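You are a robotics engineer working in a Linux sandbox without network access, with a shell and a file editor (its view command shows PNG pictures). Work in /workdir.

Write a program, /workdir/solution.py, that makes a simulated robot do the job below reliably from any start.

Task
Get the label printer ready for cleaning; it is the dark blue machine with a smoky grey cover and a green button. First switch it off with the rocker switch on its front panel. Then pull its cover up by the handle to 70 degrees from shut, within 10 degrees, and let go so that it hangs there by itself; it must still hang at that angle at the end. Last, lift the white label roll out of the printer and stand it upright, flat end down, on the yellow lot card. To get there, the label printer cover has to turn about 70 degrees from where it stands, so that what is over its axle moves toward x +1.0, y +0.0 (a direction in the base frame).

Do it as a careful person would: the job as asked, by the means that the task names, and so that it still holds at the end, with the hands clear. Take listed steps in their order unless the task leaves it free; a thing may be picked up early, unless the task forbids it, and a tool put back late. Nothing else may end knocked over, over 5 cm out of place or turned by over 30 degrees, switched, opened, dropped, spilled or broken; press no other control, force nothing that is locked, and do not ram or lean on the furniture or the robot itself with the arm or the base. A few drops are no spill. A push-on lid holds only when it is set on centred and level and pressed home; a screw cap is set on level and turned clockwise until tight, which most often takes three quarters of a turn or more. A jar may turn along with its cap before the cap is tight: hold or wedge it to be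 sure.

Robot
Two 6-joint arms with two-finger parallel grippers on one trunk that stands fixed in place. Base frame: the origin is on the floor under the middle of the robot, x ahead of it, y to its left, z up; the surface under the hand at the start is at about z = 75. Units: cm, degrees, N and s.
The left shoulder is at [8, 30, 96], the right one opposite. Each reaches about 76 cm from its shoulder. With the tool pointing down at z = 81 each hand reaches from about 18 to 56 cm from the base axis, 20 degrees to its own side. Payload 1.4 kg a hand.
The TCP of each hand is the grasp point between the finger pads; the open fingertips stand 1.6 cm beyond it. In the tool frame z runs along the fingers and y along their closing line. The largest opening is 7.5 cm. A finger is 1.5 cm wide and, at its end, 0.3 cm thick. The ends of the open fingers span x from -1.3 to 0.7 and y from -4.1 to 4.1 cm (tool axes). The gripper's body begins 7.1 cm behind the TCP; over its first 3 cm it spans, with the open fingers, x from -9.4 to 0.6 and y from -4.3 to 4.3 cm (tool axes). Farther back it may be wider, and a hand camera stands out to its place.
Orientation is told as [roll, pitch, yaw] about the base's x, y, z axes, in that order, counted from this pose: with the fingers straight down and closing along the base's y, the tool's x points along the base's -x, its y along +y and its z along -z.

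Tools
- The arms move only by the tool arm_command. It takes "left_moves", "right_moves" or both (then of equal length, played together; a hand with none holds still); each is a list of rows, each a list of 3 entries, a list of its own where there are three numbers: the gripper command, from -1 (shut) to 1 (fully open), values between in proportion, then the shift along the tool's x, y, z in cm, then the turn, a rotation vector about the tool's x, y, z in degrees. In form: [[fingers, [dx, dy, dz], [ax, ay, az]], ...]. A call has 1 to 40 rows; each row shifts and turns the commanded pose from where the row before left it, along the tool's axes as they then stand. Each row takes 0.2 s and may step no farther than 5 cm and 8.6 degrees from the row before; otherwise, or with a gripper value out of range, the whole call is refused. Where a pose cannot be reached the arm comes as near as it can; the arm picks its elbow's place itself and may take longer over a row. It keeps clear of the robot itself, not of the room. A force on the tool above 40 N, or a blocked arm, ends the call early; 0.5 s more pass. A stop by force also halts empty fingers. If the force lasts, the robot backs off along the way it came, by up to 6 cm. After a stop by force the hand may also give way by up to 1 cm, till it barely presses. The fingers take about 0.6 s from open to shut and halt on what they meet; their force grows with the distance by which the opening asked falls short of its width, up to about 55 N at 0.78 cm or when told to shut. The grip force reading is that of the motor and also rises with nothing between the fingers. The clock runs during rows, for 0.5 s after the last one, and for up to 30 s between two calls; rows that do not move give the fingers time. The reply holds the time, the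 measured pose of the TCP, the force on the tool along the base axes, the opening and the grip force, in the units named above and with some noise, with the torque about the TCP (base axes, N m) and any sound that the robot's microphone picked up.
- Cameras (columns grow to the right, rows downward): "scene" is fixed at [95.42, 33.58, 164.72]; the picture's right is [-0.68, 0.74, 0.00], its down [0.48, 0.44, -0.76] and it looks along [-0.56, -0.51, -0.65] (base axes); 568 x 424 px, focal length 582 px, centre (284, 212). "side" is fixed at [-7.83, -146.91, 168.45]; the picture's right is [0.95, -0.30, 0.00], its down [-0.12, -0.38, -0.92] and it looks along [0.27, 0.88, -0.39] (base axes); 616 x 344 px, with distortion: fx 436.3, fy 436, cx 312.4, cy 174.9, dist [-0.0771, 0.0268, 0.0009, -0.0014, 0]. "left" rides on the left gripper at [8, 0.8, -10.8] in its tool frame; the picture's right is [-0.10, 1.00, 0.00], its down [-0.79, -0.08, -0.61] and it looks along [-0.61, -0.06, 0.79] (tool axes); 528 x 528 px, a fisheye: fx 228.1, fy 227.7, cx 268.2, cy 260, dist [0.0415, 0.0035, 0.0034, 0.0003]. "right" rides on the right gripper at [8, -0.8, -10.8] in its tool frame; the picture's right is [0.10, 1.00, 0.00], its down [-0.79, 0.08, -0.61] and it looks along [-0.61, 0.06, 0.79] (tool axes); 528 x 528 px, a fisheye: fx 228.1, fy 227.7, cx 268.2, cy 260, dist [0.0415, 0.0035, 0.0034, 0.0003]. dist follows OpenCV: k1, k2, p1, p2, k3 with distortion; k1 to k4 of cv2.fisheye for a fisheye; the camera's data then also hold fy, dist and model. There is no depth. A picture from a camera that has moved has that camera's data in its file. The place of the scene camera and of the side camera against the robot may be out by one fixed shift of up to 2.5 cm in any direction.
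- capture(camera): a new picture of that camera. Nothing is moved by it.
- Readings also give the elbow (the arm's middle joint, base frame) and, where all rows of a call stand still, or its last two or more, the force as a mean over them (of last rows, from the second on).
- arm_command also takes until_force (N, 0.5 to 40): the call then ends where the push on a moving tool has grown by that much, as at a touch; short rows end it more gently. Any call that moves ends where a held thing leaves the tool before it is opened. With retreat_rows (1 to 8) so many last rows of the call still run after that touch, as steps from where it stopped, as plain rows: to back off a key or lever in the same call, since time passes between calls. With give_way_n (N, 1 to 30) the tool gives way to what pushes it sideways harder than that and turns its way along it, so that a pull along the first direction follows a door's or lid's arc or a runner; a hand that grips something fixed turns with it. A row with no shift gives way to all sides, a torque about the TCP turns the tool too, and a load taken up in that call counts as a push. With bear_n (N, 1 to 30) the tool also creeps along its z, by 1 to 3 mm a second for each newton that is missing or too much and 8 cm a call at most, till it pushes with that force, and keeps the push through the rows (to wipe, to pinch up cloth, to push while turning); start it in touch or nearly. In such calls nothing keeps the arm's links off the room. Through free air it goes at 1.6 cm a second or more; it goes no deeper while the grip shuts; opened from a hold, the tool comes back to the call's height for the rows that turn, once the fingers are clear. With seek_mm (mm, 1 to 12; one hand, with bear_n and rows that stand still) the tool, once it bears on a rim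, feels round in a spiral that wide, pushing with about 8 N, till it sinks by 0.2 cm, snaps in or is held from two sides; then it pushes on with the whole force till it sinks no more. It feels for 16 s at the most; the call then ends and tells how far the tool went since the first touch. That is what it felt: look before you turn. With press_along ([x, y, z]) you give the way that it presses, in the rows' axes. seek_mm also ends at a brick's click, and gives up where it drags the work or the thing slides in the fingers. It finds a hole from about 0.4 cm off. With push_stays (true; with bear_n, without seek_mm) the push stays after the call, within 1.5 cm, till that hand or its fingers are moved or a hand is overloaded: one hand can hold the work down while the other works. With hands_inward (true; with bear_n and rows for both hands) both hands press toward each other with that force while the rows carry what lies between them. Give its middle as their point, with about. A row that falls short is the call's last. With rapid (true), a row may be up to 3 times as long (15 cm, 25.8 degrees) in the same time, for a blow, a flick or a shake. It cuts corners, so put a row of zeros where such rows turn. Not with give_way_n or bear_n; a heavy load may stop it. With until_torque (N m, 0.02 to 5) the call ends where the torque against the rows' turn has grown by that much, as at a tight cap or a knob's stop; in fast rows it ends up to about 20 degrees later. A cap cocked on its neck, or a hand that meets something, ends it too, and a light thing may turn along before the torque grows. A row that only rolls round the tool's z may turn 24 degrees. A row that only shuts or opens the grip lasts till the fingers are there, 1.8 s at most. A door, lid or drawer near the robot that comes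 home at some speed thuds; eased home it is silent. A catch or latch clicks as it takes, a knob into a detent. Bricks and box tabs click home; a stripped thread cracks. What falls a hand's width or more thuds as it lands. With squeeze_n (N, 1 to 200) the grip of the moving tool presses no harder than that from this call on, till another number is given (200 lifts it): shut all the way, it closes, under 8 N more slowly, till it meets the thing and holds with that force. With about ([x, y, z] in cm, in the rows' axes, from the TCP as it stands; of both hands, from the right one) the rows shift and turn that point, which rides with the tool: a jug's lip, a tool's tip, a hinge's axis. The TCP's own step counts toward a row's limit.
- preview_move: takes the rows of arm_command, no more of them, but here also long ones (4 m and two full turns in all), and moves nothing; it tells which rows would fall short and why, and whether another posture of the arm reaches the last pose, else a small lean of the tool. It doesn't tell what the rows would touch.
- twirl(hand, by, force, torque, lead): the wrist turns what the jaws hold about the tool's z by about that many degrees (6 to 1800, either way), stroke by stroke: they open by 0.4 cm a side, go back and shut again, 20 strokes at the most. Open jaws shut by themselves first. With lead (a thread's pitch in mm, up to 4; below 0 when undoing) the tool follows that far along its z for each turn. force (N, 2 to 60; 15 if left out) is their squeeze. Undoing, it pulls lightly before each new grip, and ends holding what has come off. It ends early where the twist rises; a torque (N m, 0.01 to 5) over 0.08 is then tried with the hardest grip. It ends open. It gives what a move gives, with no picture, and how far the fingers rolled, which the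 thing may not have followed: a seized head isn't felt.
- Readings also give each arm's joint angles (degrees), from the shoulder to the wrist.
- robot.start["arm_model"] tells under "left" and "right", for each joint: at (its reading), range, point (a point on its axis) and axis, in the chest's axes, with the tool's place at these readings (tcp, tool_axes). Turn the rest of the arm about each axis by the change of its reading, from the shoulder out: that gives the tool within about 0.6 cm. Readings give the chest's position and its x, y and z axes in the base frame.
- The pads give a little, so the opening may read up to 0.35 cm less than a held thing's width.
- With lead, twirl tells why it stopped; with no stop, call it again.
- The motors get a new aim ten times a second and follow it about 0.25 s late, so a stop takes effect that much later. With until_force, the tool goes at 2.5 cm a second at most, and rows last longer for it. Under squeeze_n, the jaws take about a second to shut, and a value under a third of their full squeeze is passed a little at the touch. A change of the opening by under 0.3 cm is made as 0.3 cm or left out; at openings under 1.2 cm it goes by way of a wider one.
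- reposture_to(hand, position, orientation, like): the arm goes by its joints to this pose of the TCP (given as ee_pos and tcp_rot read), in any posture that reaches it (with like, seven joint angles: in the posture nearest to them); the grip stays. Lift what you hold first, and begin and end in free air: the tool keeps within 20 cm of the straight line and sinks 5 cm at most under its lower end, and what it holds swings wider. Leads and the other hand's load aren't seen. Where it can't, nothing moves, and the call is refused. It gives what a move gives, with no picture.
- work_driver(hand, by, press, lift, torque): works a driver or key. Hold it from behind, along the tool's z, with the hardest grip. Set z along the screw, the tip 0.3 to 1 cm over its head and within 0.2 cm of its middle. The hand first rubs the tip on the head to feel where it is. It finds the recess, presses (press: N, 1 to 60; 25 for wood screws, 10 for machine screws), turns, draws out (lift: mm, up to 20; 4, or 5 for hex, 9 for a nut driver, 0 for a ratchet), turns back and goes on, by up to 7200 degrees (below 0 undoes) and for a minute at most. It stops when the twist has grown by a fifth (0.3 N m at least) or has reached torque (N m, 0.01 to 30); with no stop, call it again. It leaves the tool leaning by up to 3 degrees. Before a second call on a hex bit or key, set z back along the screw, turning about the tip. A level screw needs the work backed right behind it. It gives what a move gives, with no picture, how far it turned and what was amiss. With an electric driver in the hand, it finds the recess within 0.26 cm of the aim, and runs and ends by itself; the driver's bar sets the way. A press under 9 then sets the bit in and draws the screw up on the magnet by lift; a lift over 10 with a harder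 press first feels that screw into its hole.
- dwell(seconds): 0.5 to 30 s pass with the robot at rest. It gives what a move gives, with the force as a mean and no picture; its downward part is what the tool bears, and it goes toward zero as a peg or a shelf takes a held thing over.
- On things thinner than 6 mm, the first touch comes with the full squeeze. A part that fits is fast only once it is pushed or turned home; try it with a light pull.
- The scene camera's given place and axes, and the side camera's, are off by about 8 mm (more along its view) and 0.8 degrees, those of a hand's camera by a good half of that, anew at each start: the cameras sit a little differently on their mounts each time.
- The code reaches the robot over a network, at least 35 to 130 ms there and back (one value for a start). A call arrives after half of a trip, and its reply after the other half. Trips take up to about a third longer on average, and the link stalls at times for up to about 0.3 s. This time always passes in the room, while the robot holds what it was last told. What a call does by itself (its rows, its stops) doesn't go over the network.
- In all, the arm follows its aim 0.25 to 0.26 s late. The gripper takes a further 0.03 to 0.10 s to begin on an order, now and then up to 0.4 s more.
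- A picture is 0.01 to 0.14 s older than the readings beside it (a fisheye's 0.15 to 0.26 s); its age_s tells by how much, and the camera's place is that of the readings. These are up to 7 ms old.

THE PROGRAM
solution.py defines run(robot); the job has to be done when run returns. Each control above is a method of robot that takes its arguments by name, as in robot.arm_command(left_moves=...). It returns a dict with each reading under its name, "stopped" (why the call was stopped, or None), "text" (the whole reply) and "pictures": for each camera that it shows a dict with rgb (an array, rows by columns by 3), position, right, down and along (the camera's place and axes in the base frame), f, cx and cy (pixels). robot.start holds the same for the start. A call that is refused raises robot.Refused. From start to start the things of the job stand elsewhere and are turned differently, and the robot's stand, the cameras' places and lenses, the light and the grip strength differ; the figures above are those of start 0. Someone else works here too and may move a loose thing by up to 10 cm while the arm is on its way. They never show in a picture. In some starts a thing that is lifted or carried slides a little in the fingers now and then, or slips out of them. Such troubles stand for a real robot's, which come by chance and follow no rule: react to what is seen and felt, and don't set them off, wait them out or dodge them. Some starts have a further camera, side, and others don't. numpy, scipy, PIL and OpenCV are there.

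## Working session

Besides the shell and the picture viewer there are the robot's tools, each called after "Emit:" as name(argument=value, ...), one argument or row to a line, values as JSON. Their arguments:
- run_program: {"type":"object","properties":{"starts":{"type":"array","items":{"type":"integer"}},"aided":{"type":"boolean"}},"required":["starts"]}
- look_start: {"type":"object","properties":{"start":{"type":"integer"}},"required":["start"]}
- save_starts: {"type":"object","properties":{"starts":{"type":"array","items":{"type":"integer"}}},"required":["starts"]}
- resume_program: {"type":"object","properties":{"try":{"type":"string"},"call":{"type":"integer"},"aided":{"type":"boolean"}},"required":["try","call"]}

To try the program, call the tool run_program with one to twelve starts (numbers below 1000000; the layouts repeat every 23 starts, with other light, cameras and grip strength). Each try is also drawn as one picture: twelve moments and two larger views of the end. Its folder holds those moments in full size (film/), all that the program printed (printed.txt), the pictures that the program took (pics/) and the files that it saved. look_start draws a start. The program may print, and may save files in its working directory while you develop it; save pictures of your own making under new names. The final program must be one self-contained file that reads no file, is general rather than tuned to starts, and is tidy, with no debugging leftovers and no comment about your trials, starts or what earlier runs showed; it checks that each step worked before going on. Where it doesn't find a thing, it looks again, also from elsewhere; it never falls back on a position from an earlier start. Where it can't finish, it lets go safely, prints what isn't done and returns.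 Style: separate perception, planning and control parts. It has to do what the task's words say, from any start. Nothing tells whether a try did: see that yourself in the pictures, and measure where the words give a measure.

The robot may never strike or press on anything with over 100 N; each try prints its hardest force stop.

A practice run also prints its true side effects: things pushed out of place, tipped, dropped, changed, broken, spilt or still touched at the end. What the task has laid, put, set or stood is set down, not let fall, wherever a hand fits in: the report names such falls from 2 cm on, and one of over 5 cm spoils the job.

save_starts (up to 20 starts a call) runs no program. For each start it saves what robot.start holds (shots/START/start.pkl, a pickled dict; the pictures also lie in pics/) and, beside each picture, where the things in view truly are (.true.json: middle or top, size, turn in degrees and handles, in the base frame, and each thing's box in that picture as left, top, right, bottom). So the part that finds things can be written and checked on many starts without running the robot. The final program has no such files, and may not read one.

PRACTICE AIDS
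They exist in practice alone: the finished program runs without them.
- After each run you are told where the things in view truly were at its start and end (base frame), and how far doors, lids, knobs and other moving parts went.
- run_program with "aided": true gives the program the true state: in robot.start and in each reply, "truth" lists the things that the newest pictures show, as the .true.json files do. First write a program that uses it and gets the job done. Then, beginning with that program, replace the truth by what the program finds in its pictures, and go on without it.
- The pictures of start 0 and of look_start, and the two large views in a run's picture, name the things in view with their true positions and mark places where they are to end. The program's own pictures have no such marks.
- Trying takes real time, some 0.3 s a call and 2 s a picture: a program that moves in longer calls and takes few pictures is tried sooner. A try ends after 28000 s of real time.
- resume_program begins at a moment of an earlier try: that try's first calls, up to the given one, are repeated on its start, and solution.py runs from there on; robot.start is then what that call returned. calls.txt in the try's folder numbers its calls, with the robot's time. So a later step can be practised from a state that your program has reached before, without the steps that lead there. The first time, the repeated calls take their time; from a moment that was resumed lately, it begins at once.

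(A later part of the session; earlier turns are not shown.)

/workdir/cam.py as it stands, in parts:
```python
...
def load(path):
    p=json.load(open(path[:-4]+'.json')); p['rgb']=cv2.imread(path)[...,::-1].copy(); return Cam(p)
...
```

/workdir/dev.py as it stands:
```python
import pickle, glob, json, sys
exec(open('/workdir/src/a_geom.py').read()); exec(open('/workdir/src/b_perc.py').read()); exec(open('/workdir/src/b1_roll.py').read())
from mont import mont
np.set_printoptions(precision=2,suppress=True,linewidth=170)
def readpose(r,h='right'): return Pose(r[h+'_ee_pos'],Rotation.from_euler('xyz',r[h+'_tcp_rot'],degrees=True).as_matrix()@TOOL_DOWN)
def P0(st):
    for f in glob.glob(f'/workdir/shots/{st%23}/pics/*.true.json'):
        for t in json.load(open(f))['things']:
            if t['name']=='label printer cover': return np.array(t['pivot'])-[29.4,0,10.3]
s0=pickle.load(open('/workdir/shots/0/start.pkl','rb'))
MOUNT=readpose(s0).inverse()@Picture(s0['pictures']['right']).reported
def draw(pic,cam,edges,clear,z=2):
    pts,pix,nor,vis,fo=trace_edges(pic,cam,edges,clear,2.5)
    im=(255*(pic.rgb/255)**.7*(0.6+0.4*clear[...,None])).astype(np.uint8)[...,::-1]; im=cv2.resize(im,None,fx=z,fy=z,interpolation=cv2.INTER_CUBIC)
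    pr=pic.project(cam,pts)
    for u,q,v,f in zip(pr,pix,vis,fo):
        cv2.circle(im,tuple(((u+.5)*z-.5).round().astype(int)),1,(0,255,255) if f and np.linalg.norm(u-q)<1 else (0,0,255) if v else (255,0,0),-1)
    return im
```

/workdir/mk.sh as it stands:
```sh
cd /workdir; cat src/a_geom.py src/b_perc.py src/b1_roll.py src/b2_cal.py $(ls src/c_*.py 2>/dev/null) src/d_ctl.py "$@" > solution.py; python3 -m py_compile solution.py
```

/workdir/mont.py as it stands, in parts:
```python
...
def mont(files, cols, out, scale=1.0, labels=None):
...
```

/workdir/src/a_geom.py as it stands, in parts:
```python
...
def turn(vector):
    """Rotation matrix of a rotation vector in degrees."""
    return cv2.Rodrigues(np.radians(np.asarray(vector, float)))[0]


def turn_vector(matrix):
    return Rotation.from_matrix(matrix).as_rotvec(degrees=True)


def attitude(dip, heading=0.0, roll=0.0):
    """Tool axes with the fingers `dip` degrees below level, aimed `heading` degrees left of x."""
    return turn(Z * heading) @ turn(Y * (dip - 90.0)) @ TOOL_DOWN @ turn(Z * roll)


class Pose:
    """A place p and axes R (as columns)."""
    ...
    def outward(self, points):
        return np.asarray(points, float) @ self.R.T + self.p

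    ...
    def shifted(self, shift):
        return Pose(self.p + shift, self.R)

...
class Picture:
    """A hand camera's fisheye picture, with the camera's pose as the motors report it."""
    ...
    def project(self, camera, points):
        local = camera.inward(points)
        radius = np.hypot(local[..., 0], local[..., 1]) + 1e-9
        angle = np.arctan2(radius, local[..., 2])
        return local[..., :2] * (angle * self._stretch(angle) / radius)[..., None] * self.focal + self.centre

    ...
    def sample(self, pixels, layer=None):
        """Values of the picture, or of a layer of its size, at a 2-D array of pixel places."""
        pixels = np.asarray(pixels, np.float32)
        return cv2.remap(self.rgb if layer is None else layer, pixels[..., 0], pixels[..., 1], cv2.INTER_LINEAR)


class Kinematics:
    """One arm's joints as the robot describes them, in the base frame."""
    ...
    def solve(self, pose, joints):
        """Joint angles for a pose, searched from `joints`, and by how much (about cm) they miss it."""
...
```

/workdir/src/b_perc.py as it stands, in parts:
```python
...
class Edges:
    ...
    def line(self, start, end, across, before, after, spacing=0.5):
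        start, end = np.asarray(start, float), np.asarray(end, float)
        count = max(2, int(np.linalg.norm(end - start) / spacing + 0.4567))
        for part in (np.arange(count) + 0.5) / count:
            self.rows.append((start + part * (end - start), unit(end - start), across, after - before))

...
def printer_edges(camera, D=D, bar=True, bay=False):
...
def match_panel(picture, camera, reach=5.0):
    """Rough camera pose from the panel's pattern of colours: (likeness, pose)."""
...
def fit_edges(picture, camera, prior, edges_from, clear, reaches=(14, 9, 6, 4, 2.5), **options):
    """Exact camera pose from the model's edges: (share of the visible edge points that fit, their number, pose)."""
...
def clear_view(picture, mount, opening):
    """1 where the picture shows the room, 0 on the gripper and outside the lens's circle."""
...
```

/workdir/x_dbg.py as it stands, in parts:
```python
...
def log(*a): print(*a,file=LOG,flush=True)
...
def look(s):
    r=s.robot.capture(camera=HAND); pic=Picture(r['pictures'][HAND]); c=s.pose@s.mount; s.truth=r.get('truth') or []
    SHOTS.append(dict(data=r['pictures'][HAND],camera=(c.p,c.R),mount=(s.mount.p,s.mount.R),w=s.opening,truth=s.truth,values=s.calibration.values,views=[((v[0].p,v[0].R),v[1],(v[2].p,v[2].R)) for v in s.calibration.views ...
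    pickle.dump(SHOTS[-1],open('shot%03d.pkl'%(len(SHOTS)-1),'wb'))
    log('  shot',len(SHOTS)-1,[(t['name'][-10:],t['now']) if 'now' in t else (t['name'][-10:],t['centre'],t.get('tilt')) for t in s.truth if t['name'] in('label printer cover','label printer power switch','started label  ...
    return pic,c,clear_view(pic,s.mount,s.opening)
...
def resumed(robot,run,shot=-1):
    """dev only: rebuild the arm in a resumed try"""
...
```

```bash
cd /workdir && d=$(ls -d runs/*|tail -1); echo $d; sed -E "s/\('wer switch'[^)]*\), //; s/\('nter cover'[^)]*\), //; s/, \('lot card'[^)]*\)//" $d/log.txt | cut -c1-190
```

```text
runs/014_start9
t 151.7 at [ 3.89 -0.16 20.9 ] dip 52 lag [-0.1  -0.17 -0.09] F [0.6, -0.8, -1.6] w 4.24 0.0 q [ 26  36  54  57 104  11]  
  shot 0 [('label roll', [65.7, -11.1, 87.5], 0)]
  locate 0.97 251 [ 0.04  0.15 -0.21] [-0.46 -0.61 -0.48]
roll [16.69 -1.18  9.19]
dip 45.390625
t 153.8 at [12.19 -4.35 14.38] dip 45 lag [-0.46 -0.11  1.03] F [-3.4, -1.0, -0.1] w 4.24 0.1 q [18 44 58 37 97  2]  
  shot 1 [('label roll', [65.7, -11.1, 87.5], 0)]
  locate 0.80 112 [ 0.07 -0.04 -0.03] [0.97 0.64 0.7 ]
roll [16.82 -1.62  9.27]
t 154.9 at [12.23 -4.4  14.46] dip 45 lag [-0.49 -0.06  0.71] F [-5.0, -1.2, -1.1] w 4.24 0.2 q [18 44 58 37 97  2]  
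t 156.3 at [12.95 -4.54 13.47] dip 46 lag [-0.61 -0.22  0.76] F [-7.7, -2.0, -2.0] w 4.24 0.1 q [18 46 56 37 97  1]  
t 157.4 at [13.72 -4.37 12.84] dip 45 lag [-0.57 -0.13  0.93] F [-4.6, -0.2, -0.3] w 4.24 0.1 q [18 48 54 36 97  1]  
t 158.6 at [14.39 -4.32 12.  ] dip 45 lag [-0.52 -0.05  0.9 ] F [-6.7, -1.1, -0.7] w 4.24 0.1 q [17 50 52 36 97  1]  
t 159.8 at [14.83 -4.29 11.34] dip 46 lag [-0.61  0.03  0.9 ] F [-7.6, -1.3, -0.6] w 4.24 0.0 q [17 52 50 37 97  1]  
left 0.1509902155476715
  shot 2 [('label roll', [65.7, -11.1, 87.5], 0)]
  locate 0.81 92 [ 0.03 -0.35 -0.33] [1.55 0.27 1.35]
roll [16.91 -1.67  9.33]
t 161.1 at [15.39 -4.17 10.85] dip 45 lag [-0.51 -0.01  0.9 ] F [-7.7, -2.0, -1.5] w 4.24 0.1 q [17 54 48 37 97  1]  
t 162.3 at [16.02 -4.19 10.47] dip 45 lag [-0.4  -0.01  1.09] F [1.8, 1.0, -0.2] w 4.24 0.1 q [17 56 46 37 97  1]  
t 163.4 at [16.38 -4.14  9.57] dip 45 lag [-0.53 -0.01  0.87] F [-8.0, -2.1, -0.9] w 4.24 0.1 q [17 58 44 37 97  1]  
t 164.6 at [17.19 -4.09  9.36] dip 45 lag [-0.31  0.03  1.11] F [-7.6, -2.0, -1.0] w 4.24 0.1 q [17 60 40 38 97  1]  
t 165.6 at [17.15 -4.03  9.27] dip 45 lag [-0.23  0.12  1.13] F [0.9, 1.2, 0.8] w 4.24 0.1 q [17 60 41 37 97  1]  
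left 0.21093006170296805
  shot 3 [('label roll', [65.7, -11.1, 87.5], 0)]
t 168.2 at [17.21 -4.1   8.99] dip 45 lag [-0.18  0.05  0.84] F [-3.3, -0.8, 0.0] w 2.08 29.1 q [17 60 42 36 96  1]  
  shot 4 [('label roll', [66.2, -11.0, 87.8], 4)]
t 170.0 at [16.11 -4.34 10.92] dip 47 lag [-0.65 -0.3  -1.53] F [3.3, 0.0, -2.6] w 2.08 29.1 q [17 59 37 44 96  1]  
  shot 5 [('label roll', [65.2, -11.2, 89.6], 2)]
t 172.0 at [14.67 -4.36 16.14] dip 44 lag [-0.57 -0.31 -1.31] F [7.2, 1.4, -0.1] w 2.08 29.3 q [17 51 42 44 97  1]  
  shot 6 [('label roll', [64.0, -11.5, 95.0], 5)]
t 174.2 at [ 2.6  -0.44 18.25] dip 47 lag [-0.4  -0.47 -0.71] F [4.9, 1.9, 0.4] w 2.08 28.9 q [25 24 80 37 97  1]  
  shot 7 [('label roll', [51.3, -8.3, 97.4], 2)]
t 176.5 at [-10.6    1.33  13.59] dip 47 lag [-0.58 -0.73 -0.37] F [3.6, 1.5, 0.4] w 2.08 29.1 q [ 30   1 118  22  84 -12]  
  shot 8 [('label roll', [36.8, -7.7, 93.1], 2)]
t 178.5 at [-18.53   0.68   5.96] dip 47 lag [-0.52 -0.63 -0.3 ] F [1.4, 0.1, -1.8] w 2.08 28.6 q [ 34  -8 144   6  80 -17]  
  shot 9 [('label roll', [28.3, -9.2, 85.8], 2)]
t 180.0 at [-19.08   0.32   5.02] dip 48 lag [-0.62 -0.51  0.02] F [1.0, -0.6, 0.1] w 2.08 28.6 q [ 34  -8 146   4  80 -18]  
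t 181.2 at [-18.53   0.77   4.24] dip 47 lag [-0.57 -0.46  0.17] F [0.1, -0.8, 1.4] w 2.08 29.2 q [ 34  -5 147   0  80 -18]  
t 182.3 at [-18.23   0.93   3.23] dip 47 lag [-0.5  -0.5   0.19] F [-0.6, -1.2, 1.0] w 2.08 28.7 q [ 34  -2 147  -3  80 -18]  
t 183.5 at [-18.05   1.09   2.31] dip 47 lag [-0.44 -0.51  0.23] F [0.4, 0.8, 1.3] w 2.08 29.1 q [ 34   0 148  -6  80 -18]  
t 184.9 at [-17.98   1.19   1.2 ] dip 46 lag [-0.45 -0.55  0.11] F [0.0, -0.8, 0.2] w 2.08 29.3 q [ 34   2 150 -10  80 -18]  
  shot 10 [('label roll', [28.8, -8.8, 81.1], 3)]
t 185.9 at [-17.92   1.18   0.75] dip 46 lag [-0.39 -0.56  0.15] F [-0.1, 0.0, 0.8] w 2.08 28.7 q [ 34   3 150 -12  80 -18]  
  shot 11 [('label roll', [28.8, -8.8, 80.6], 3)]
t 186.9 at [-17.88   1.21   0.34] dip 46 lag [-0.35 -0.53  0.14] F [0.4, 0.1, 2.3] w 2.08 28.8 q [ 34   4 150 -13  80 -18]  
  shot 12 [('label roll', [28.8, -8.7, 80.2], 3)]
t 188.0 at [-17.85   1.24  -0.04] dip 46 lag [-0.32 -0.5   0.17] F [-0.5, 0.5, 1.7] w 2.08 29.2 q [ 34   5 150 -14  80 -18]  
  shot 13 [('label roll', [28.8, -8.7, 79.8], 3)]
t 189.0 at [-17.84   1.23  -0.43] dip 46 lag [-0.31 -0.51  0.18] F [-0.9, -0.6, 1.5] w 2.08 29.1 q [ 34   6 151 -16  80 -18]  
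  shot 14 [('label roll', [28.8, -8.7, 79.5], 3)]
t 190.0 at [-17.88   1.26  -0.78] dip 46 lag [-0.35 -0.48  0.22] F [-0.4, -1.3, 2.0] w 2.08 28.8 q [ 34   7 151 -17  80 -17]  
  shot 15 [('label roll', [28.8, -8.8, 79.1], 3)]
t 191.0 at [-17.93   1.17  -1.31] dip 47 lag [-0.4  -0.57  0.1 ] F [1.6, 1.1, 1.2] w 2.08 29.0 q [ 34   8 152 -18  80 -18]  
  shot 16 [('label roll', [28.7, -8.8, 78.6], 3)]
t 192.0 at [-17.92   1.2   -1.59] dip 46 lag [-0.38 -0.55  0.21] F [0.2, -0.1, 1.4] w 2.08 29.1 q [ 34   9 152 -20  80 -18]  
  shot 17 [('label roll', [28.7, -8.8, 78.3], 3)]
t 193.1 at [-17.93   1.21  -1.93] dip 46 lag [-0.39 -0.53  0.27] F [0.2, 0.2, 1.6] w 2.08 28.7 q [ 34  10 152 -21  80 -18]  
  shot 18 [('label roll', [28.7, -8.8, 78.0], 3)]
t 194.1 at [-18.27   0.89  -1.98] dip 47 lag [-0.33 -0.35 -0.03] F [2.2, 1.8, -4.0] w 2.08 29.2 q [ 34   9 153 -20  80 -18]  
t 195.9 at [-18.23   0.91  -1.93] dip 47 lag [-0.29 -0.33  0.02] F [2.0, 1.4, -3.3] w 4.16 0.0 q [ 34   9 153 -20  80 -18]  
  shot 19 [('label roll', [28.2, -9.2, 77.8], 0)]
t 199.5 at [-21.25  -2.26  10.51] dip 47 lag [-0.32 -0.08  0.07] F [1.4, 0.8, -1.2] w 4.16 0.1 q [ 31 -23 143  22  78 -20]  
  shot 20 [('label roll', [28.2, -9.2, 77.8], 0)]
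```

```bash
cd /workdir && ls runs/014_start9/pics | head -50 | tr '\n' ' '; cat mont.py; python3 - <<'EOF'
import pickle,cv2,numpy as np
ims=[]
for k in (0,1,3,4,6,7,8,9,10,18,19,20):
    e=pickle.load(open(f'/workdir/runs/014_start9/shot{k:03d}.pkl','rb')); im=np.asarray(e['data']['rgb']).astype(np.uint8)[...,::-1].copy()
    cv2.putText(im,str(k),(5,25),0,.9,(0,255,255),2); ims.append(cv2.resize(im,None,fx=.8,fy=.8,interpolation=cv2.INTER_AREA))
cv2.imwrite('/workdir/v/a.png',np.vstack([np.hstack(ims[i:i+4]) for i in (0,4,8)]))
EOF
```

```text
195_right.json 195_right.png 197_right.json 197_right.png 199_right.json 199_right.png 206_right.json 206_right.png 212_right.json 212_right.png 215_right.json 215_right.png 217_right.json 217_right.png 219_right.json 219_right.png 221_right.json 221_right.png 223_right.json 223_right.png 226_right.json 226_right.png 227_scene.json 227_scene.png 233_right.json 233_right.png 235_right.json 235_right.png 237_right.json 237_right.png 239_right.json 239_right.png 242_right.json 242_right.png 244_right.json 244_right.png 246_right.json 246_right.png 248_right.json 248_right.png 250_right.json 250_right.png 253_right.json 253_right.png 256_right.json 256_right.png import sys, cv2, numpy as np
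def mont(files, cols, out, scale=1.0, labels=None):
    ims=[cv2.imread(f) if isinstance(f,str) else f for f in files]
    h=max(i.shape[0] for i in ims); w=max(i.shape[1] for i in ims)
    rows=(len(ims)+cols-1)//cols
    M=np.zeros((rows*h,cols*w,3),np.uint8)
    for k,i in enumerate(ims):
        i=i.copy()
        if labels: cv2.putText(i,str(labels[k]),(5,22),0,0.7,(0,255,255),2)
        M[k//cols*h:k//cols*h+i.shape[0],k%cols*w:k%cols*w+i.shape[1]]=i
    if scale!=1: M=cv2.resize(M,None,fx=scale,fy=scale,interpolation=cv2.INTER_AREA if scale<1 else cv2.INTER_CUBIC)
    cv2.imwrite(out,M)
if __name__=='__main__':
    mont(sys.argv[4:],int(sys.argv[2]),sys.argv[1],float(sys.argv[3]),[f.split('/')[-1][:-4] for f in sys.argv[4:]])
```

View /workdir/v/a.png

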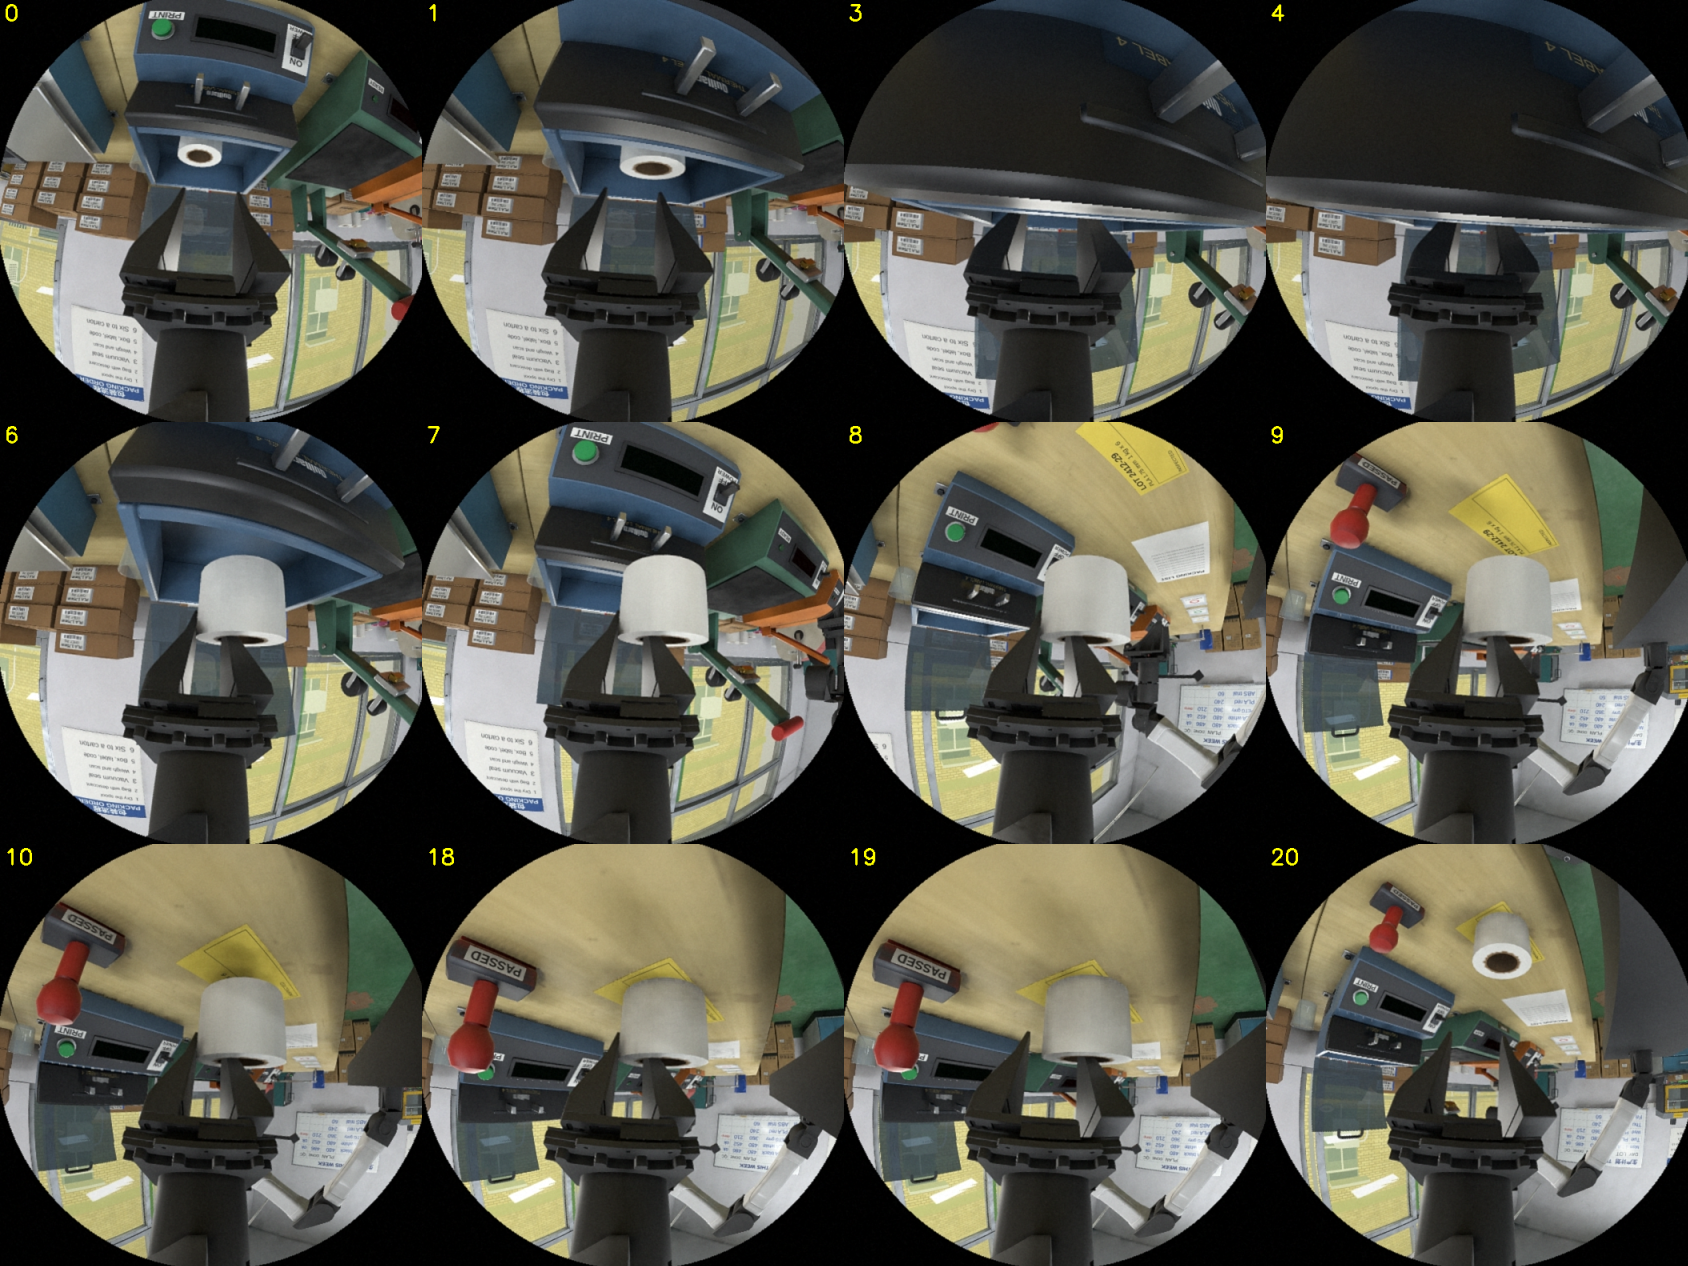

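```bash
cd /workdir && cat > k2.py <<'EOF'
from dev import *
K=Kinematics(s0,'right'); print(K.limits.T, K.home, K.points)
for card in ((24,-17),(24,-12),(29,-17),(29,-7),(29,-2),(21,-20),(21,-5)):
  for dip in (45,54):
    out=[]
    for h in range(0,121,15):
        R=attitude(dip,h); T=Pose(np.array([*card,80.6])-2.5*R[:,1],R)
        q,m=K.solve(T,np.array([34,5,150,-14,80,-18.])); q2,m2=K.solve(T.shifted(9*Z),q)
        mar=min(np.minimum(x-K.limits[:,0],K.limits[:,1]-x).min() for x in (q,q2))
        out.append('%d:%s'%(h,'%.0f(q3=%.0f)'%(mar,q[2]) if max(m,m2)<.05 else 'x'))
    print(card,dip,*out)
EOF
python3 k2.py
cat > e9.py <<'EOF'
def run(robot):
    a=resumed(robot,'014_start9')
    a.calibration.values=np.zeros(10)
    first=True
    for card in ((24,-17),(24,-12),(29,-17),(29,-7),(29,-2),(21,-20),(21,-5)):
      for h in (15,30,45,60,75,90,105):
        R=attitude(47,h); T=Pose(np.array([*card,80.6])-2.5*R[:,1],R)
        rows=[];p=a.told
        for c in (T.shifted(9*Z),T):
            rows.append([0,(p.R.T@(c.p-p.p)).tolist(),turn_vector(p.R.T@c.R).tolist()]); p=c
        r=robot.preview_move(right_moves=rows)
        if first: log({k:v for k,v in r.items() if k!='pictures'}); first=False
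        log(card,h,r['text'][:260].replace('\n',' | '))
EOF
bash mk.sh x_dbg.py e9.py; tail -2 runs/014_start9/calls.txt
```

```text
[[-148.  -88.    2.  -88.    2. -118.]
 [ 173.  118.  175.   88.  178.  118.]] [ 0.42 26.86 93.3  60.03 89.62 -0.31] [[  6.01 -29.99  91.92]
 [  8.01 -29.97  96.01]
 [ 19.94 -29.89 119.56]
 [ 44.13 -29.71 112.44]
 [ 48.06 -29.68 105.03]
 [ 44.1  -29.69 101.51]]
(24, -17) 45 0:3(q3=172) 15:x 30:x 45:1(q3=174) 60:7(q3=168) 75:15(q3=160) 90:24(q3=151) 105:25(q3=142) 120:8(q3=133)
(24, -17) 54 0:9(q3=166) 15:7(q3=168) 30:7(q3=168) 45:9(q3=166) 60:14(q3=161) 75:19(q3=156) 90:26(q3=149) 105:33(q3=142) 120:17(q3=136)
(24, -12) 45 0:13(q3=162) 15:7(q3=168) 30:4(q3=171) 45:5(q3=170) 60:9(q3=166) 75:16(q3=159) 90:24(q3=151) 105:33(q3=142) 120:22(q3=132)
(24, -12) 54 0:18(q3=157) 15:14(q3=161) 30:13(q3=162) 45:14(q3=161) 60:17(q3=158) 75:22(q3=153) 90:28(q3=147) 105:35(q3=140) 120:29(q3=133)
(29, -17) 45 0:9(q3=166) 15:6(q3=169) 30:7(q3=168) 45:11(q3=164) 60:18(q3=157) 75:26(q3=149) 90:36(q3=139) 105:22(q3=129) 120:4(q3=120)
(29, -17) 54 0:16(q3=159) 15:15(q3=160) 30:16(q3=159) 45:19(q3=156) 60:24(q3=151) 75:30(q3=145) 90:37(q3=138) 105:29(q3=130) 120:13(q3=123)
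(29, -7) 45 0:27(q3=148) 15:22(q3=153) 30:20(q3=155) 45:21(q3=154) 60:24(q3=151) 75:30(q3=145) 90:38(q3=137) 105:45(q3=126) 120:27(q3=115)
(29, -7) 54 0:33(q3=142) 15:30(q3=145) 30:28(q3=147) 45:30(q3=145) 60:33(q3=142) 75:37(q3=138) 90:44(q3=131) 105:46(q3=124) 120:33(q3=115)
(29, -2) 45 0:38(q3=137) 15:32(q3=143) 30:29(q3=146) 45:29(q3=146) 60:31(q3=144) 75:36(q3=139) 90:44(q3=131) 105:47(q3=122) 120:37(q3=110)
(29, -2) 54 0:44(q3=131) 15:39(q3=136) 30:37(q3=138) 45:38(q3=137) 60:40(q3=135) 75:44(q3=131) 90:50(q3=125) 105:49(q3=117) 120:36(q3=109)
(21, -20) 45 0:x 15:x 30:x 45:x 60:2(q3=173) 75:10(q3=165) 90:18(q3=157) 105:16(q3=148) 120:1(q3=141)
(21, -20) 54 0:2(q3=173) 15:x 30:0(q3=175) 45:3(q3=172) 60:7(q3=168) 75:13(q3=162) 90:19(q3=156) 105:25(q3=150) 120:11(q3=144)
(21, -5) 45 0:28(q3=147) 15:20(q3=155) 30:14(q3=161) 45:12(q3=163) 60:13(q3=162) 75:17(q3=158) 90:23(q3=152) 105:32(q3=143) 120:42(q3=133)
(21, -5) 54 0:31(q3=144) 15:25(q3=150) 30:22(q3=153) 45:21(q3=154) 60:22(q3=153) 75:25(q3=150) 90:30(q3=145) 105:36(q3=139) 120:44(q3=131)
221 199.5 s arm_command
222 199.6 s capture
```

Emit:
resume_program(
  try="014_start9",
  call=222,
  aided=true,
)

```text
start 9: the program ran to its end; ended at 202 s after 49 calls; force stops 0; side effects: none; picture: runs/015_start9/film.png
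truly, at the start (base frame, cm): label printer power switch middle [48.2, -1.2, 82.8], turned to 50.0 degrees (shut 0.0, open 50.0); label printer cover middle [67.9, -10.0, 92.8], turned to -0.0 degrees (shut 0.0, open 100.0); lot card middle [29.0, -7.0, 75.0], turned -85.0 degrees; date coder heat switch middle [47.3, 34.0, 81.8], turned to -0.0 degrees (shut 0.0, open 50.0); check weigher power switch middle [49.2, -37.2, 82.8], turned to 50.0 degrees (shut 0.0, open 50.0); pre-inked stamp middle [35.0, -21.0, 78.9], turned -90.0 degrees; label printer print button middle [49.0, -17.8, 82.9], slid to -0.0 (shut 0.0, open 0.5); packing list middle [32.0, 20.0, 75.0], its own corners [[23.9, 10.0, 75.0], [38.6, 9.0, 75.0], [40.1, 30.0, 75.0], [25.4, 31.0, 75.0]], 100% lying open; sample pouch middle [32.0, 52.0, 75.2]; check weigher tare button middle [50.0, -58.0, 82.9], slid to -0.0 (shut 0.0, open 0.5); check weigher pan middle [65.5, -48.0, 86.8], slid to -0.0 (shut -0.3, open 1.1); pouch sealer time dial middle [47.9, 62.0, 82.2], turned to 0.0 degrees (shut 0.0, open 120.0); date coder arm middle [70.0, 24.0, 105.8], turned to -0.0 degrees (shut 0.0, open 34.0); pouch sealer power switch middle [48.2, 69.5, 82.8], turned to 50.0 degrees (shut 0.0, open 50.0); sample pouch middle [32.0, 68.0, 75.2]; code scanner power switch middle [49.2, -72.0, 82.8], turned to 50.0 degrees (shut 0.0, open 50.0)
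truly, at the end (base frame, cm): label printer power switch middle [47.3, -1.2, 81.8], turned to -0.0 degrees (shut 0.0, open 50.0); label printer cover middle [75.7, -10.0, 101.8], turned to 70.3 degrees (shut 0.0, open 100.0); started label roll middle [28.2, -9.2, 77.8], turned -36.0 degrees; lot card middle [28.9, -7.1, 75.0], turned -87.0 degrees; date coder heat switch middle [47.3, 34.0, 81.8], turned to -0.0 degrees (shut 0.0, open 50.0); pre-inked stamp middle [35.0, -21.0, 78.9], turned -90.0 degrees; packing list middle [32.0, 20.0, 75.0], its own corners [[23.9, 10.0, 75.0], [38.6, 9.0, 75.0], [40.1, 30.0, 75.0], [25.4, 31.0, 75.0]], 100% lying open; label printer print button middle [49.0, -17.8, 82.9], slid to -0.0 (shut 0.0, open 0.5); sample pouch middle [32.0, 52.0, 75.2]; check weigher power switch middle [49.2, -37.2, 82.8], turned to 50.0 degrees (shut 0.0, open 50.0); pouch sealer time dial middle [47.9, 62.0, 82.2], turned to 0.0 degrees (shut 0.0, open 120.0); date coder arm middle [70.0, 24.0, 105.8], turned to -0.0 degrees (shut 0.0, open 34.0); pouch sealer power switch middle [48.2, 69.5, 82.8], turned to 50.0 degrees (shut 0.0, open 50.0); sample pouch middle [32.0, 68.0, 75.2]
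truly, parts that move: label printer power switch turns from 0 (shut) to 50 (open) degrees: 50 at the start, -0 to 50 on the way, -0 at the end; label printer cover turns from 0 (shut) to 100 (open) degrees: -0 at the start, -0 to 70.3 on the way, 70.3 at the end; date coder heat switch turns from 0 (shut) to 50 (open) degrees: -0 at the start, -0 to -0 on the way, -0 at the end; check weigher power switch turns from 0 (shut) to 50 (open) degrees: 50 at the start, 50 to 50 on the way, 50 at the end; label printer print button slides from 0 (shut) to 5 (open) mm: -0 at the start, -0 to -0 on the way, -0 at the end; check weigher tare button slides from 0 (shut) to 5 (open) mm: -0 at the start, -0 to -0 on the way, -0 at the end; check weigher pan slides from -3 (shut) to 11 (open) mm: -0 at the start, -0 to -0 on the way, -0 at the end; pouch sealer time dial turns from 0 (shut) to 120 (open) degrees: 0 at the start, 0 to 0 on the way, 0 at the end
```

```bash
cd /workdir && d=$(ls -d runs/*|tail -1); echo $d; cut -c1-330 $d/log.txt
```

```text
runs/015_start9
{'stopped': None, 'text': "right hand would fall short: row 1, 2 (row 1: the arm would meet the robot's body; short by 0.8 cm and 5.0 degrees; no clear posture reaches the last pose from here; it does with the tool turned by [-20.0, 17.0, -15.0] degrees about the base axes)", 'right hand would fall short': "row 1, 2 (row 1: the 
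(24, -17) 15 right hand would fall short: row 1, 2 (row 1: the arm would meet the robot's body; short by 0.8 cm and 5.0 degrees; no clear posture reaches the last pose from here; it does with the tool turned by [-20.0, 17.0, -15.0] degrees about the base axes)
(24, -17) 30 right hand would fall short: row 2 (row 2: the arm would meet the robot's body; short by 3.8 cm and 0.0 degrees; no clear posture reaches the last pose from here; it does with the tool turned by [-24.0, 11.0, -15.0] degrees about the base axes)
(24, -17) 45 right hand would fall short: row 2 (row 2: the arm would meet the robot's body; short by 3.7 cm and 0.0 degrees; no clear posture reaches the last pose from here; it does with the tool turned by [-11.0, 11.0, 0.0] degrees about the base axes)
(24, -17) 60 every row is in reach
(24, -17) 75 every row is in reach
(24, -17) 90 every row is in reach
(24, -17) 105 every row is in reach
(24, -12) 15 right hand would fall short: row 2 (row 2: the arm would meet the robot's body; short by 3.7 cm and 0.0 degrees; no clear posture reaches the last pose from here; it does with the tool turned by [-20.0, 17.0, -15.0] degrees about the base axes)
(24, -12) 30 right hand would fall short: row 2 (row 2: the arm would meet the robot's body; short by 3.8 cm and 0.0 degrees; no clear posture reaches the last pose from here; it does with the tool turned by [-24.0, 11.0, -15.0] degrees about the base axes)
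(24, -12) 45 right hand would fall short: row 2 (row 2: the arm would meet the robot's body; short by 3.7 cm and 0.0 degrees; no clear posture reaches the last pose from here; it does with the tool turned by [-11.0, 11.0, 0.0] degrees about the base axes)
(24, -12) 60 every row is in reach
(24, -12) 75 every row is in reach
(24, -12) 90 every row is in reach
(24, -12) 105 every row is in reach
(29, -17) 15 right hand would fall short: row 2 (row 2: the arm would meet the robot's body; short by 3.7 cm and 0.0 degrees; no clear posture reaches the last pose from here; it does with the tool turned by [-4.0, 14.0, 0.0] degrees about the base axes)
(29, -17) 30 every row is in reach
(29, -17) 45 every row is in reach
(29, -17) 60 every row is in reach
(29, -17) 75 every row is in reach
(29, -17) 90 every row is in reach
(29, -17) 105 every row is in reach
(29, -7) 15 right hand would fall short: row 2 (row 2: the arm would meet the robot's body; short by 3.7 cm and 0.0 degrees; no clear posture reaches the last pose from here; it does with the tool turned by [-4.0, 14.0, 0.0] degrees about the base axes)
(29, -7) 30 every row is in reach
(29, -7) 45 every row is in reach
(29, -7) 60 every row is in reach
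(29, -7) 75 every row is in reach
(29, -7) 90 every row is in reach
(29, -7) 105 every row is in reach
(29, -2) 15 right hand would fall short: row 2 (row 2: the arm would meet the robot's body; short by 3.7 cm and 0.0 degrees; no clear posture reaches the last pose from here; it does with the tool turned by [-4.0, 14.0, 0.0] degrees about the base axes)
(29, -2) 30 every row is in reach
(29, -2) 45 every row is in reach
(29, -2) 60 every row is in reach
(29, -2) 75 every row is in reach
(29, -2) 90 every row is in reach
(29, -2) 105 every row is in reach
(21, -20) 15 right hand would fall short: row 1, 2 (row 1: the arm would meet the robot's body; short by 5.6 cm and 20.0 degrees; no clear posture reaches the last pose from here; it does with the tool turned by [-8.0, 29.0, 0.0] degrees about the base axes)
(21, -20) 30 right hand would fall short: row 1, 2 (row 1: the arm would meet the robot's body; short by 4.1 cm and 10.0 degrees; no clear posture reaches the last pose from here; it does with the tool turned by [-15.0, 26.0, 0.0] degrees about the base axes)
(21, -20) 45 right hand would fall short: row 2 (row 2: the arm would meet the robot's body; short by 3.7 cm and 0.0 degrees; no clear posture reaches the last pose from here; it does with the tool turned by [-21.0, 21.0, 0.0] degrees about the base axes)
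(21, -20) 60 right hand would fall short: row 2 (row 2: the arm would meet the robot's body; short by 3.5 cm and 0.0 degrees; no clear posture reaches the last pose from here; it does with the tool turned by [-13.0, 7.0, 0.0] degrees about the base axes)
(21, -20) 75 every row is in reach
(21, -20) 90 every row is in reach
(21, -20) 105 every row is in reach
(21, -5) 15 right hand would fall short: row 2 (row 2: the arm would meet the robot's body; short by 3.7 cm and 0.0 degrees; no clear posture reaches the last pose from here; it does with the tool turned by [-20.0, 17.0, -15.0] degrees about the base axes)
(21, -5) 30 right hand would fall short: row 2 (row 2: the arm would meet the robot's body; short by 3.8 cm and 0.0 degrees; no clear posture reaches the last pose from here; it does with the tool turned by [-24.0, 11.0, -15.0] degrees about the base axes)
(21, -5) 45 right hand would fall short: row 2 (row 2: the arm would meet the robot's body; short by 3.7 cm and 0.0 degrees; no clear posture reaches the last pose from here; it does with the tool turned by [-26.0, 4.0, -15.0] degrees about the base axes)
(21, -5) 60 right hand would fall short: row 2 (row 2: the arm would meet the robot's body; short by 3.5 cm and 0.0 degrees; no clear posture reaches the last pose from here; it does with the tool turned by [-13.0, 7.0, 0.0] degrees about the base axes)
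(21, -5) 75 every row is in reach
(21, -5) 90 every row is in reach
(21, -5) 105 every row is in reach
```

```bash
cd /workdir && cat > c1.py <<'EOF'
from dev import *
def handle(a): 
    a=np.radians(a+8.35); return np.array([29.4-22.03*np.cos(a),0,10.3+22.03*np.sin(a)])
ims=[]
for run,k in (('014_start9',0),('014_start9',8),('014_start9',9),('014_start9',20),('012_start9',0),('012_start9',1)):
    e=pickle.load(open(f'runs/{run}/shot{k:03d}.pkl','rb')); pic=Picture(e['data']); c=Pose(*e['camera']); m=Pose(*e['mount']); clear=clear_view(pic,m,e['w'])
    s,c2=match_panel(pic,c) if k>1 else (0,c)
    q,n,c2=fit_edges(pic,c2,c,lambda c:printer_edges(c,bar=False,bay=k<2),clear); print(run,k,'%.2f %.2f'%(s,q),n,c2.p,c2.p-c.p,turn_vector(c2.R@c.R.T))
    im=draw(pic,c2,printer_edges(c2,bar=False,bay=k<2),clear,2)
    for a,col in ((60,(255,0,0)),(70.3,(0,255,0)),(80,(0,0,255))):
        for y in np.arange(-5,5.1,1): cv2.circle(im,tuple(((pic.project(c2,handle(a)+y*Y)+.5)*2-.5).round().astype(int)),1,col,-1)
    ims.append(im)
mont(ims,3,'v/a.png',.6)
EOF
python3 c1.py
```

```text
014_start9 0 0.00 0.97 251 [-9.54 -1.63 24.31] [ 0.04  0.15 -0.21] [-0.46 -0.61 -0.48]
014_start9 8 0.71 0.93 200 [-21.41  -9.23  15.7 ] [-0.43 -1.41 -0.25] [ 0.51 -0.23  0.34]
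014_start9 9 0.57 0.97 210 [-27.05 -12.32   7.66] [ 0.09 -2.16 -0.66] [ 0.56 -0.87  1.08]
014_start9 20 0.67 0.99 213 [-29.78 -15.22  12.24] [ 0.01 -2.06 -0.61] [ 0.53 -0.57  0.89]
012_start9 0 0.00 0.97 176 [-5.47 -3.1  23.44] [ 0.09 -0.2   0.04] [ 0.09  0.09 -0.01]
012_start9 1 0.00 0.96 224 [ 2.06  6.78 27.63] [-0.11  0.03  0.09] [-0.16 -0.01 -0.08]
```

View /workdir/v/a.png

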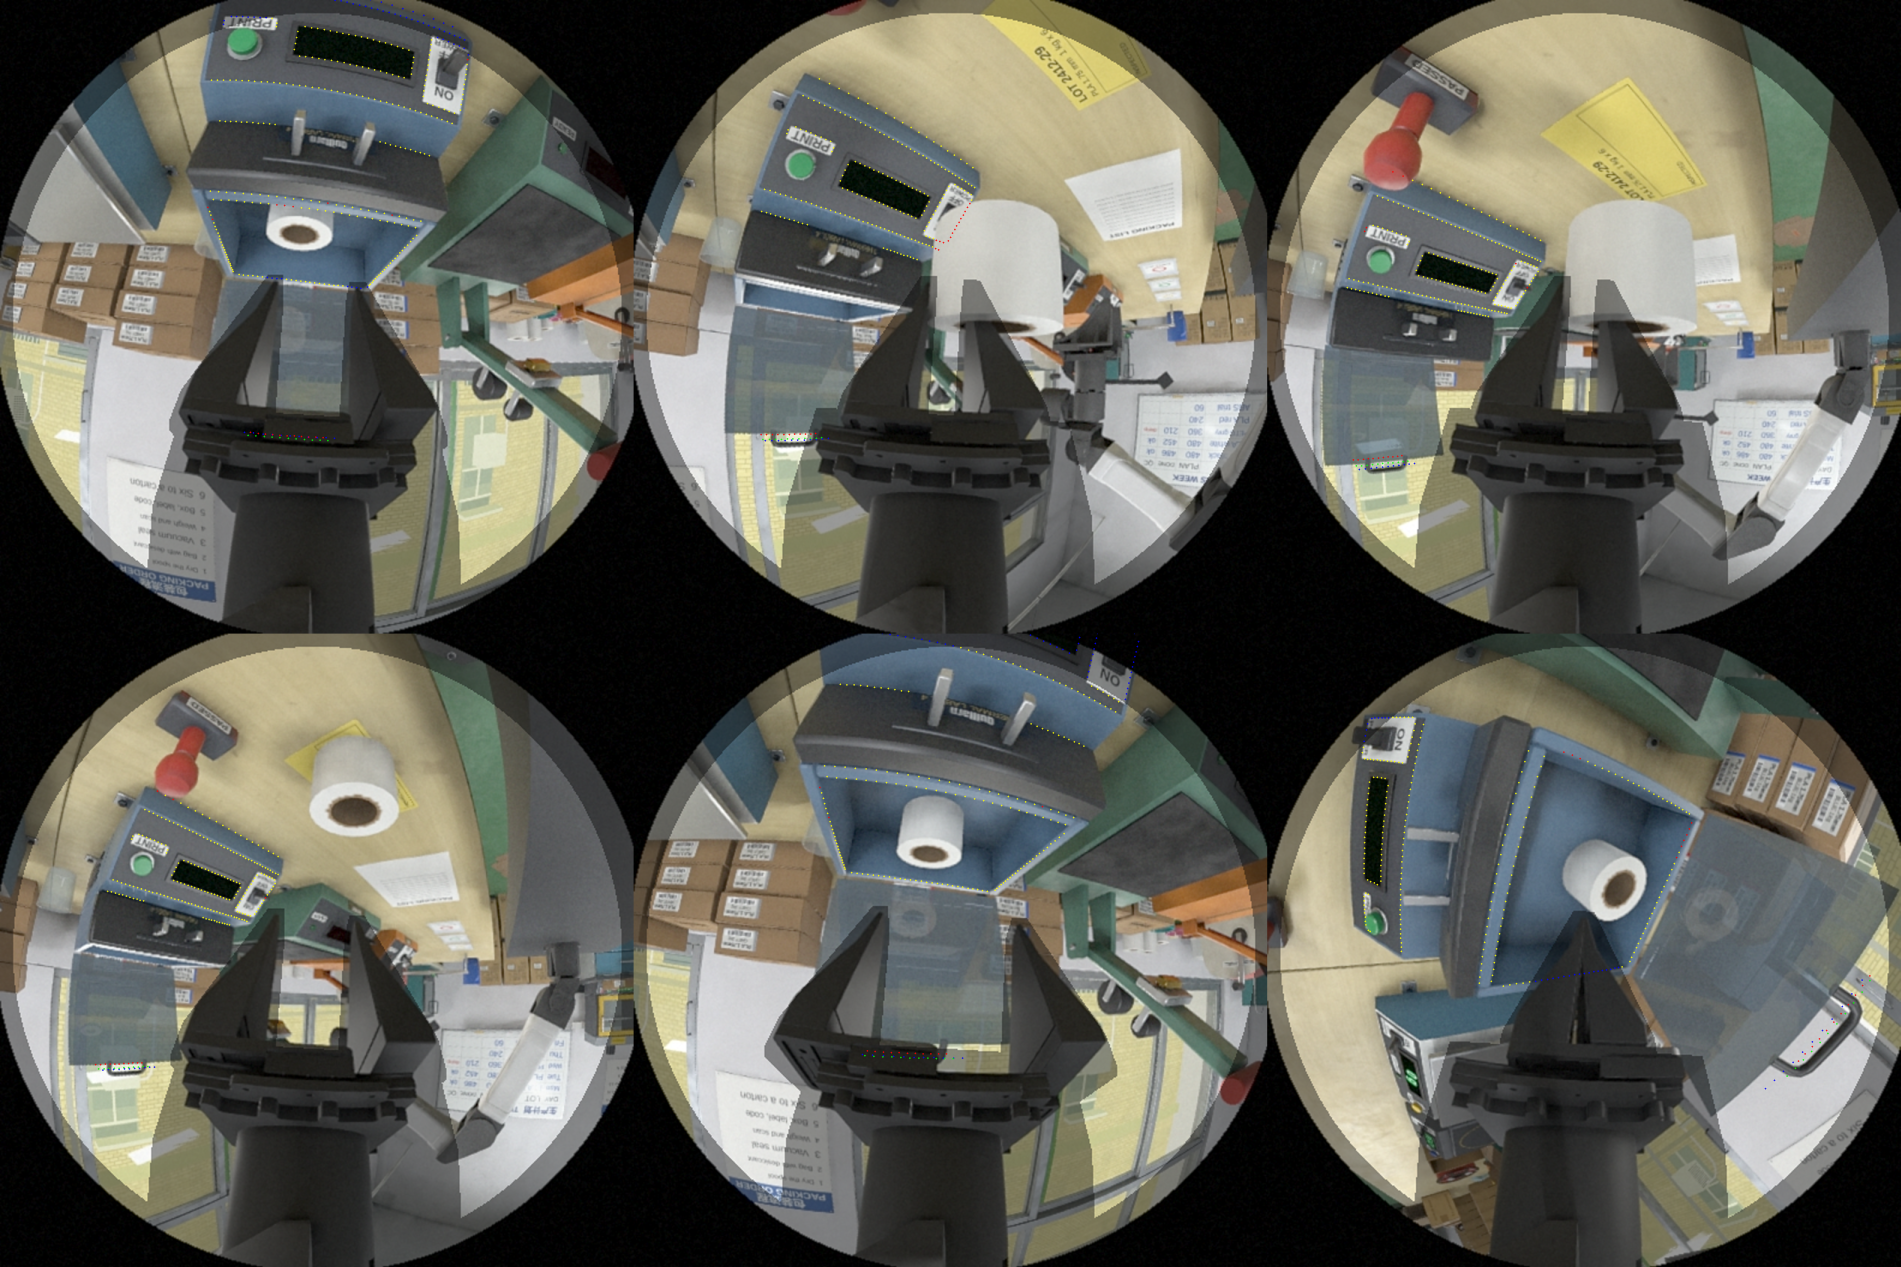

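```bash
cd /workdir && cat > c2.py <<'EOF'
from dev import *
e=pickle.load(open(f'runs/012_start9/shot001.pkl','rb'))
print([t for t in e['truth'] if t['name']=='label printer cover'])
pic=Picture(e['data']); c=Pose(*e['camera']); m=Pose(*e['mount']); clear=clear_view(pic,m,e['w'])
q,n,c=fit_edges(pic,c,c,lambda c:printer_edges(c,bar=False,bay=True),clear)
ims=[]
for ang in (60,70.3,80):
    C=Pose([29.4,0,10.3],turn(Y*ang))
    u,v=np.meshgrid(np.arange(-13,13,.05),np.arange(-27,-14,.05))
    P=C.outward(np.stack([v,u,0*u+3.2],-1)); im=(255*(pic.sample(pic.project(c,P))/255)**.7).astype(np.uint8)[...,::-1].copy()
    for y in range(-12,13,2): cv2.line(im,(int((y+13)*20),0),(int((y+13)*20),6),(0,0,255),1)
    for x in range(-26,-14,2): cv2.line(im,(0,int((x+27)*20)),(8,int((x+27)*20)),(0,0,255),1)
    cv2.line(im,(200,int((27-21.8)*20)),(320,int((27-21.8)*20)),(0,255,0),1)
    ims.append(im)
mont(ims,3,'v/a.png',1,['60','70','80'])
EOF
python3 c2.py; ls runs/009_start0/pics | tr '\n' ' '; cat r3.py | head -30
```

```text
[{'name': 'label printer cover', 'centre': [75.7, -10.0, 101.8], 'handles': [[73.9, -10.0, 113.3]], 'moves': 'turns', 'axis': [0.0, 1.0, 0.0], 'pivot': [78.2, -10.0, 91.7], 'now': 70.3, 'shut_open': [0.0, 100.0]}]
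000_left.json 000_left.png 000_right.json 000_right.png 000_scene.json 000_scene.png 000_side.json 000_side.png 002_right.json 002_right.png 006_right.json 006_right.png 008_right.json 008_right.png 010_right.json 010_right.png 014_right.json 014_right.png 016_right.json 016_right.png 018_right.json 018_right.png 020_right.json 020_right.png 022_right.json 022_right.png 025_right.json 025_right.png 027_right.json 027_right.png 030_right.json 030_right.png 033_right.json 033_right.png 035_right.json 035_right.png 039_right.json 039_right.png 044_right.json 044_right.png 050_right.json 050_right.png 056_right.json 056_right.png 061_right.json 061_right.png 067_right.json 067_right.png 073_right.json 073_right.png 078_right.json 078_right.png 081_right.json 081_right.png 083_right.json 083_right.png 086_right.json 086_right.png 088_right.json 088_right.png 090_right.json 090_right.png 092_right.json 092_right.png 095_right.json 095_right.png 097_right.json 097_right.png from dev import *
def entries(run):
    out=[]
    for tag,r,last,(mp,mR),o,E in pickle.load(open(f'runs/{run}/log.pkl','rb')):
        if 'right' not in r['pictures']: continue
        pic=Picture(r['pictures']['right']); m=pic.reported@MOUNT.inverse(); mount=Pose(mp,mR)
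        out.append(dict(pic=pic,prior=Pose(m.p-o,E@m.R)@mount,mount=mount,w=last['right_gripper_width'],truth=r.get('truth'),last=last,tag=tag))
    return out
if __name__=='__main__':
  ims=[]
  for st in (9,19):
    es=entries(f'009_start{st}')
    for k in (-5,-2):
        e=es[k]; pic=e['pic']; clear=clear_view(pic,e['mount'],e['w'])
        q,n,c=fit_edges(pic,e['prior'],e['prior'],lambda c:printer_edges(c,bar=False),clear,(14,9,6,4,2.5)); print(q,n,c.p)
        xs,ys=np.meshgrid(np.arange(33,3,-.04),np.arange(15,-15,-.04),indexing='ij')
        im=pic.sample(pic.project(c,np.stack([xs,ys,0*xs+10],-1))); im=(255*(im/255)**.6).astype(np.uint8)[...,::-1].copy()
        for x in range(4,33): cv2.line(im,(0,int((33-x)*25)),(25 if x%5==0 else 10,int((33-x)*25)),(0,0,255),1); cv2.circle(im,(375,int((33-x)*25)),2 if x%5==0 else 1,(0,0,255),-1)
        for y in range(-14,15): cv2.circle(im,(int((15-y)*25),450),2 if y%5==0 else 1,(0,0,255),-1)
        ims.append(im)
  mont(ims,2,'v/a.png')
```

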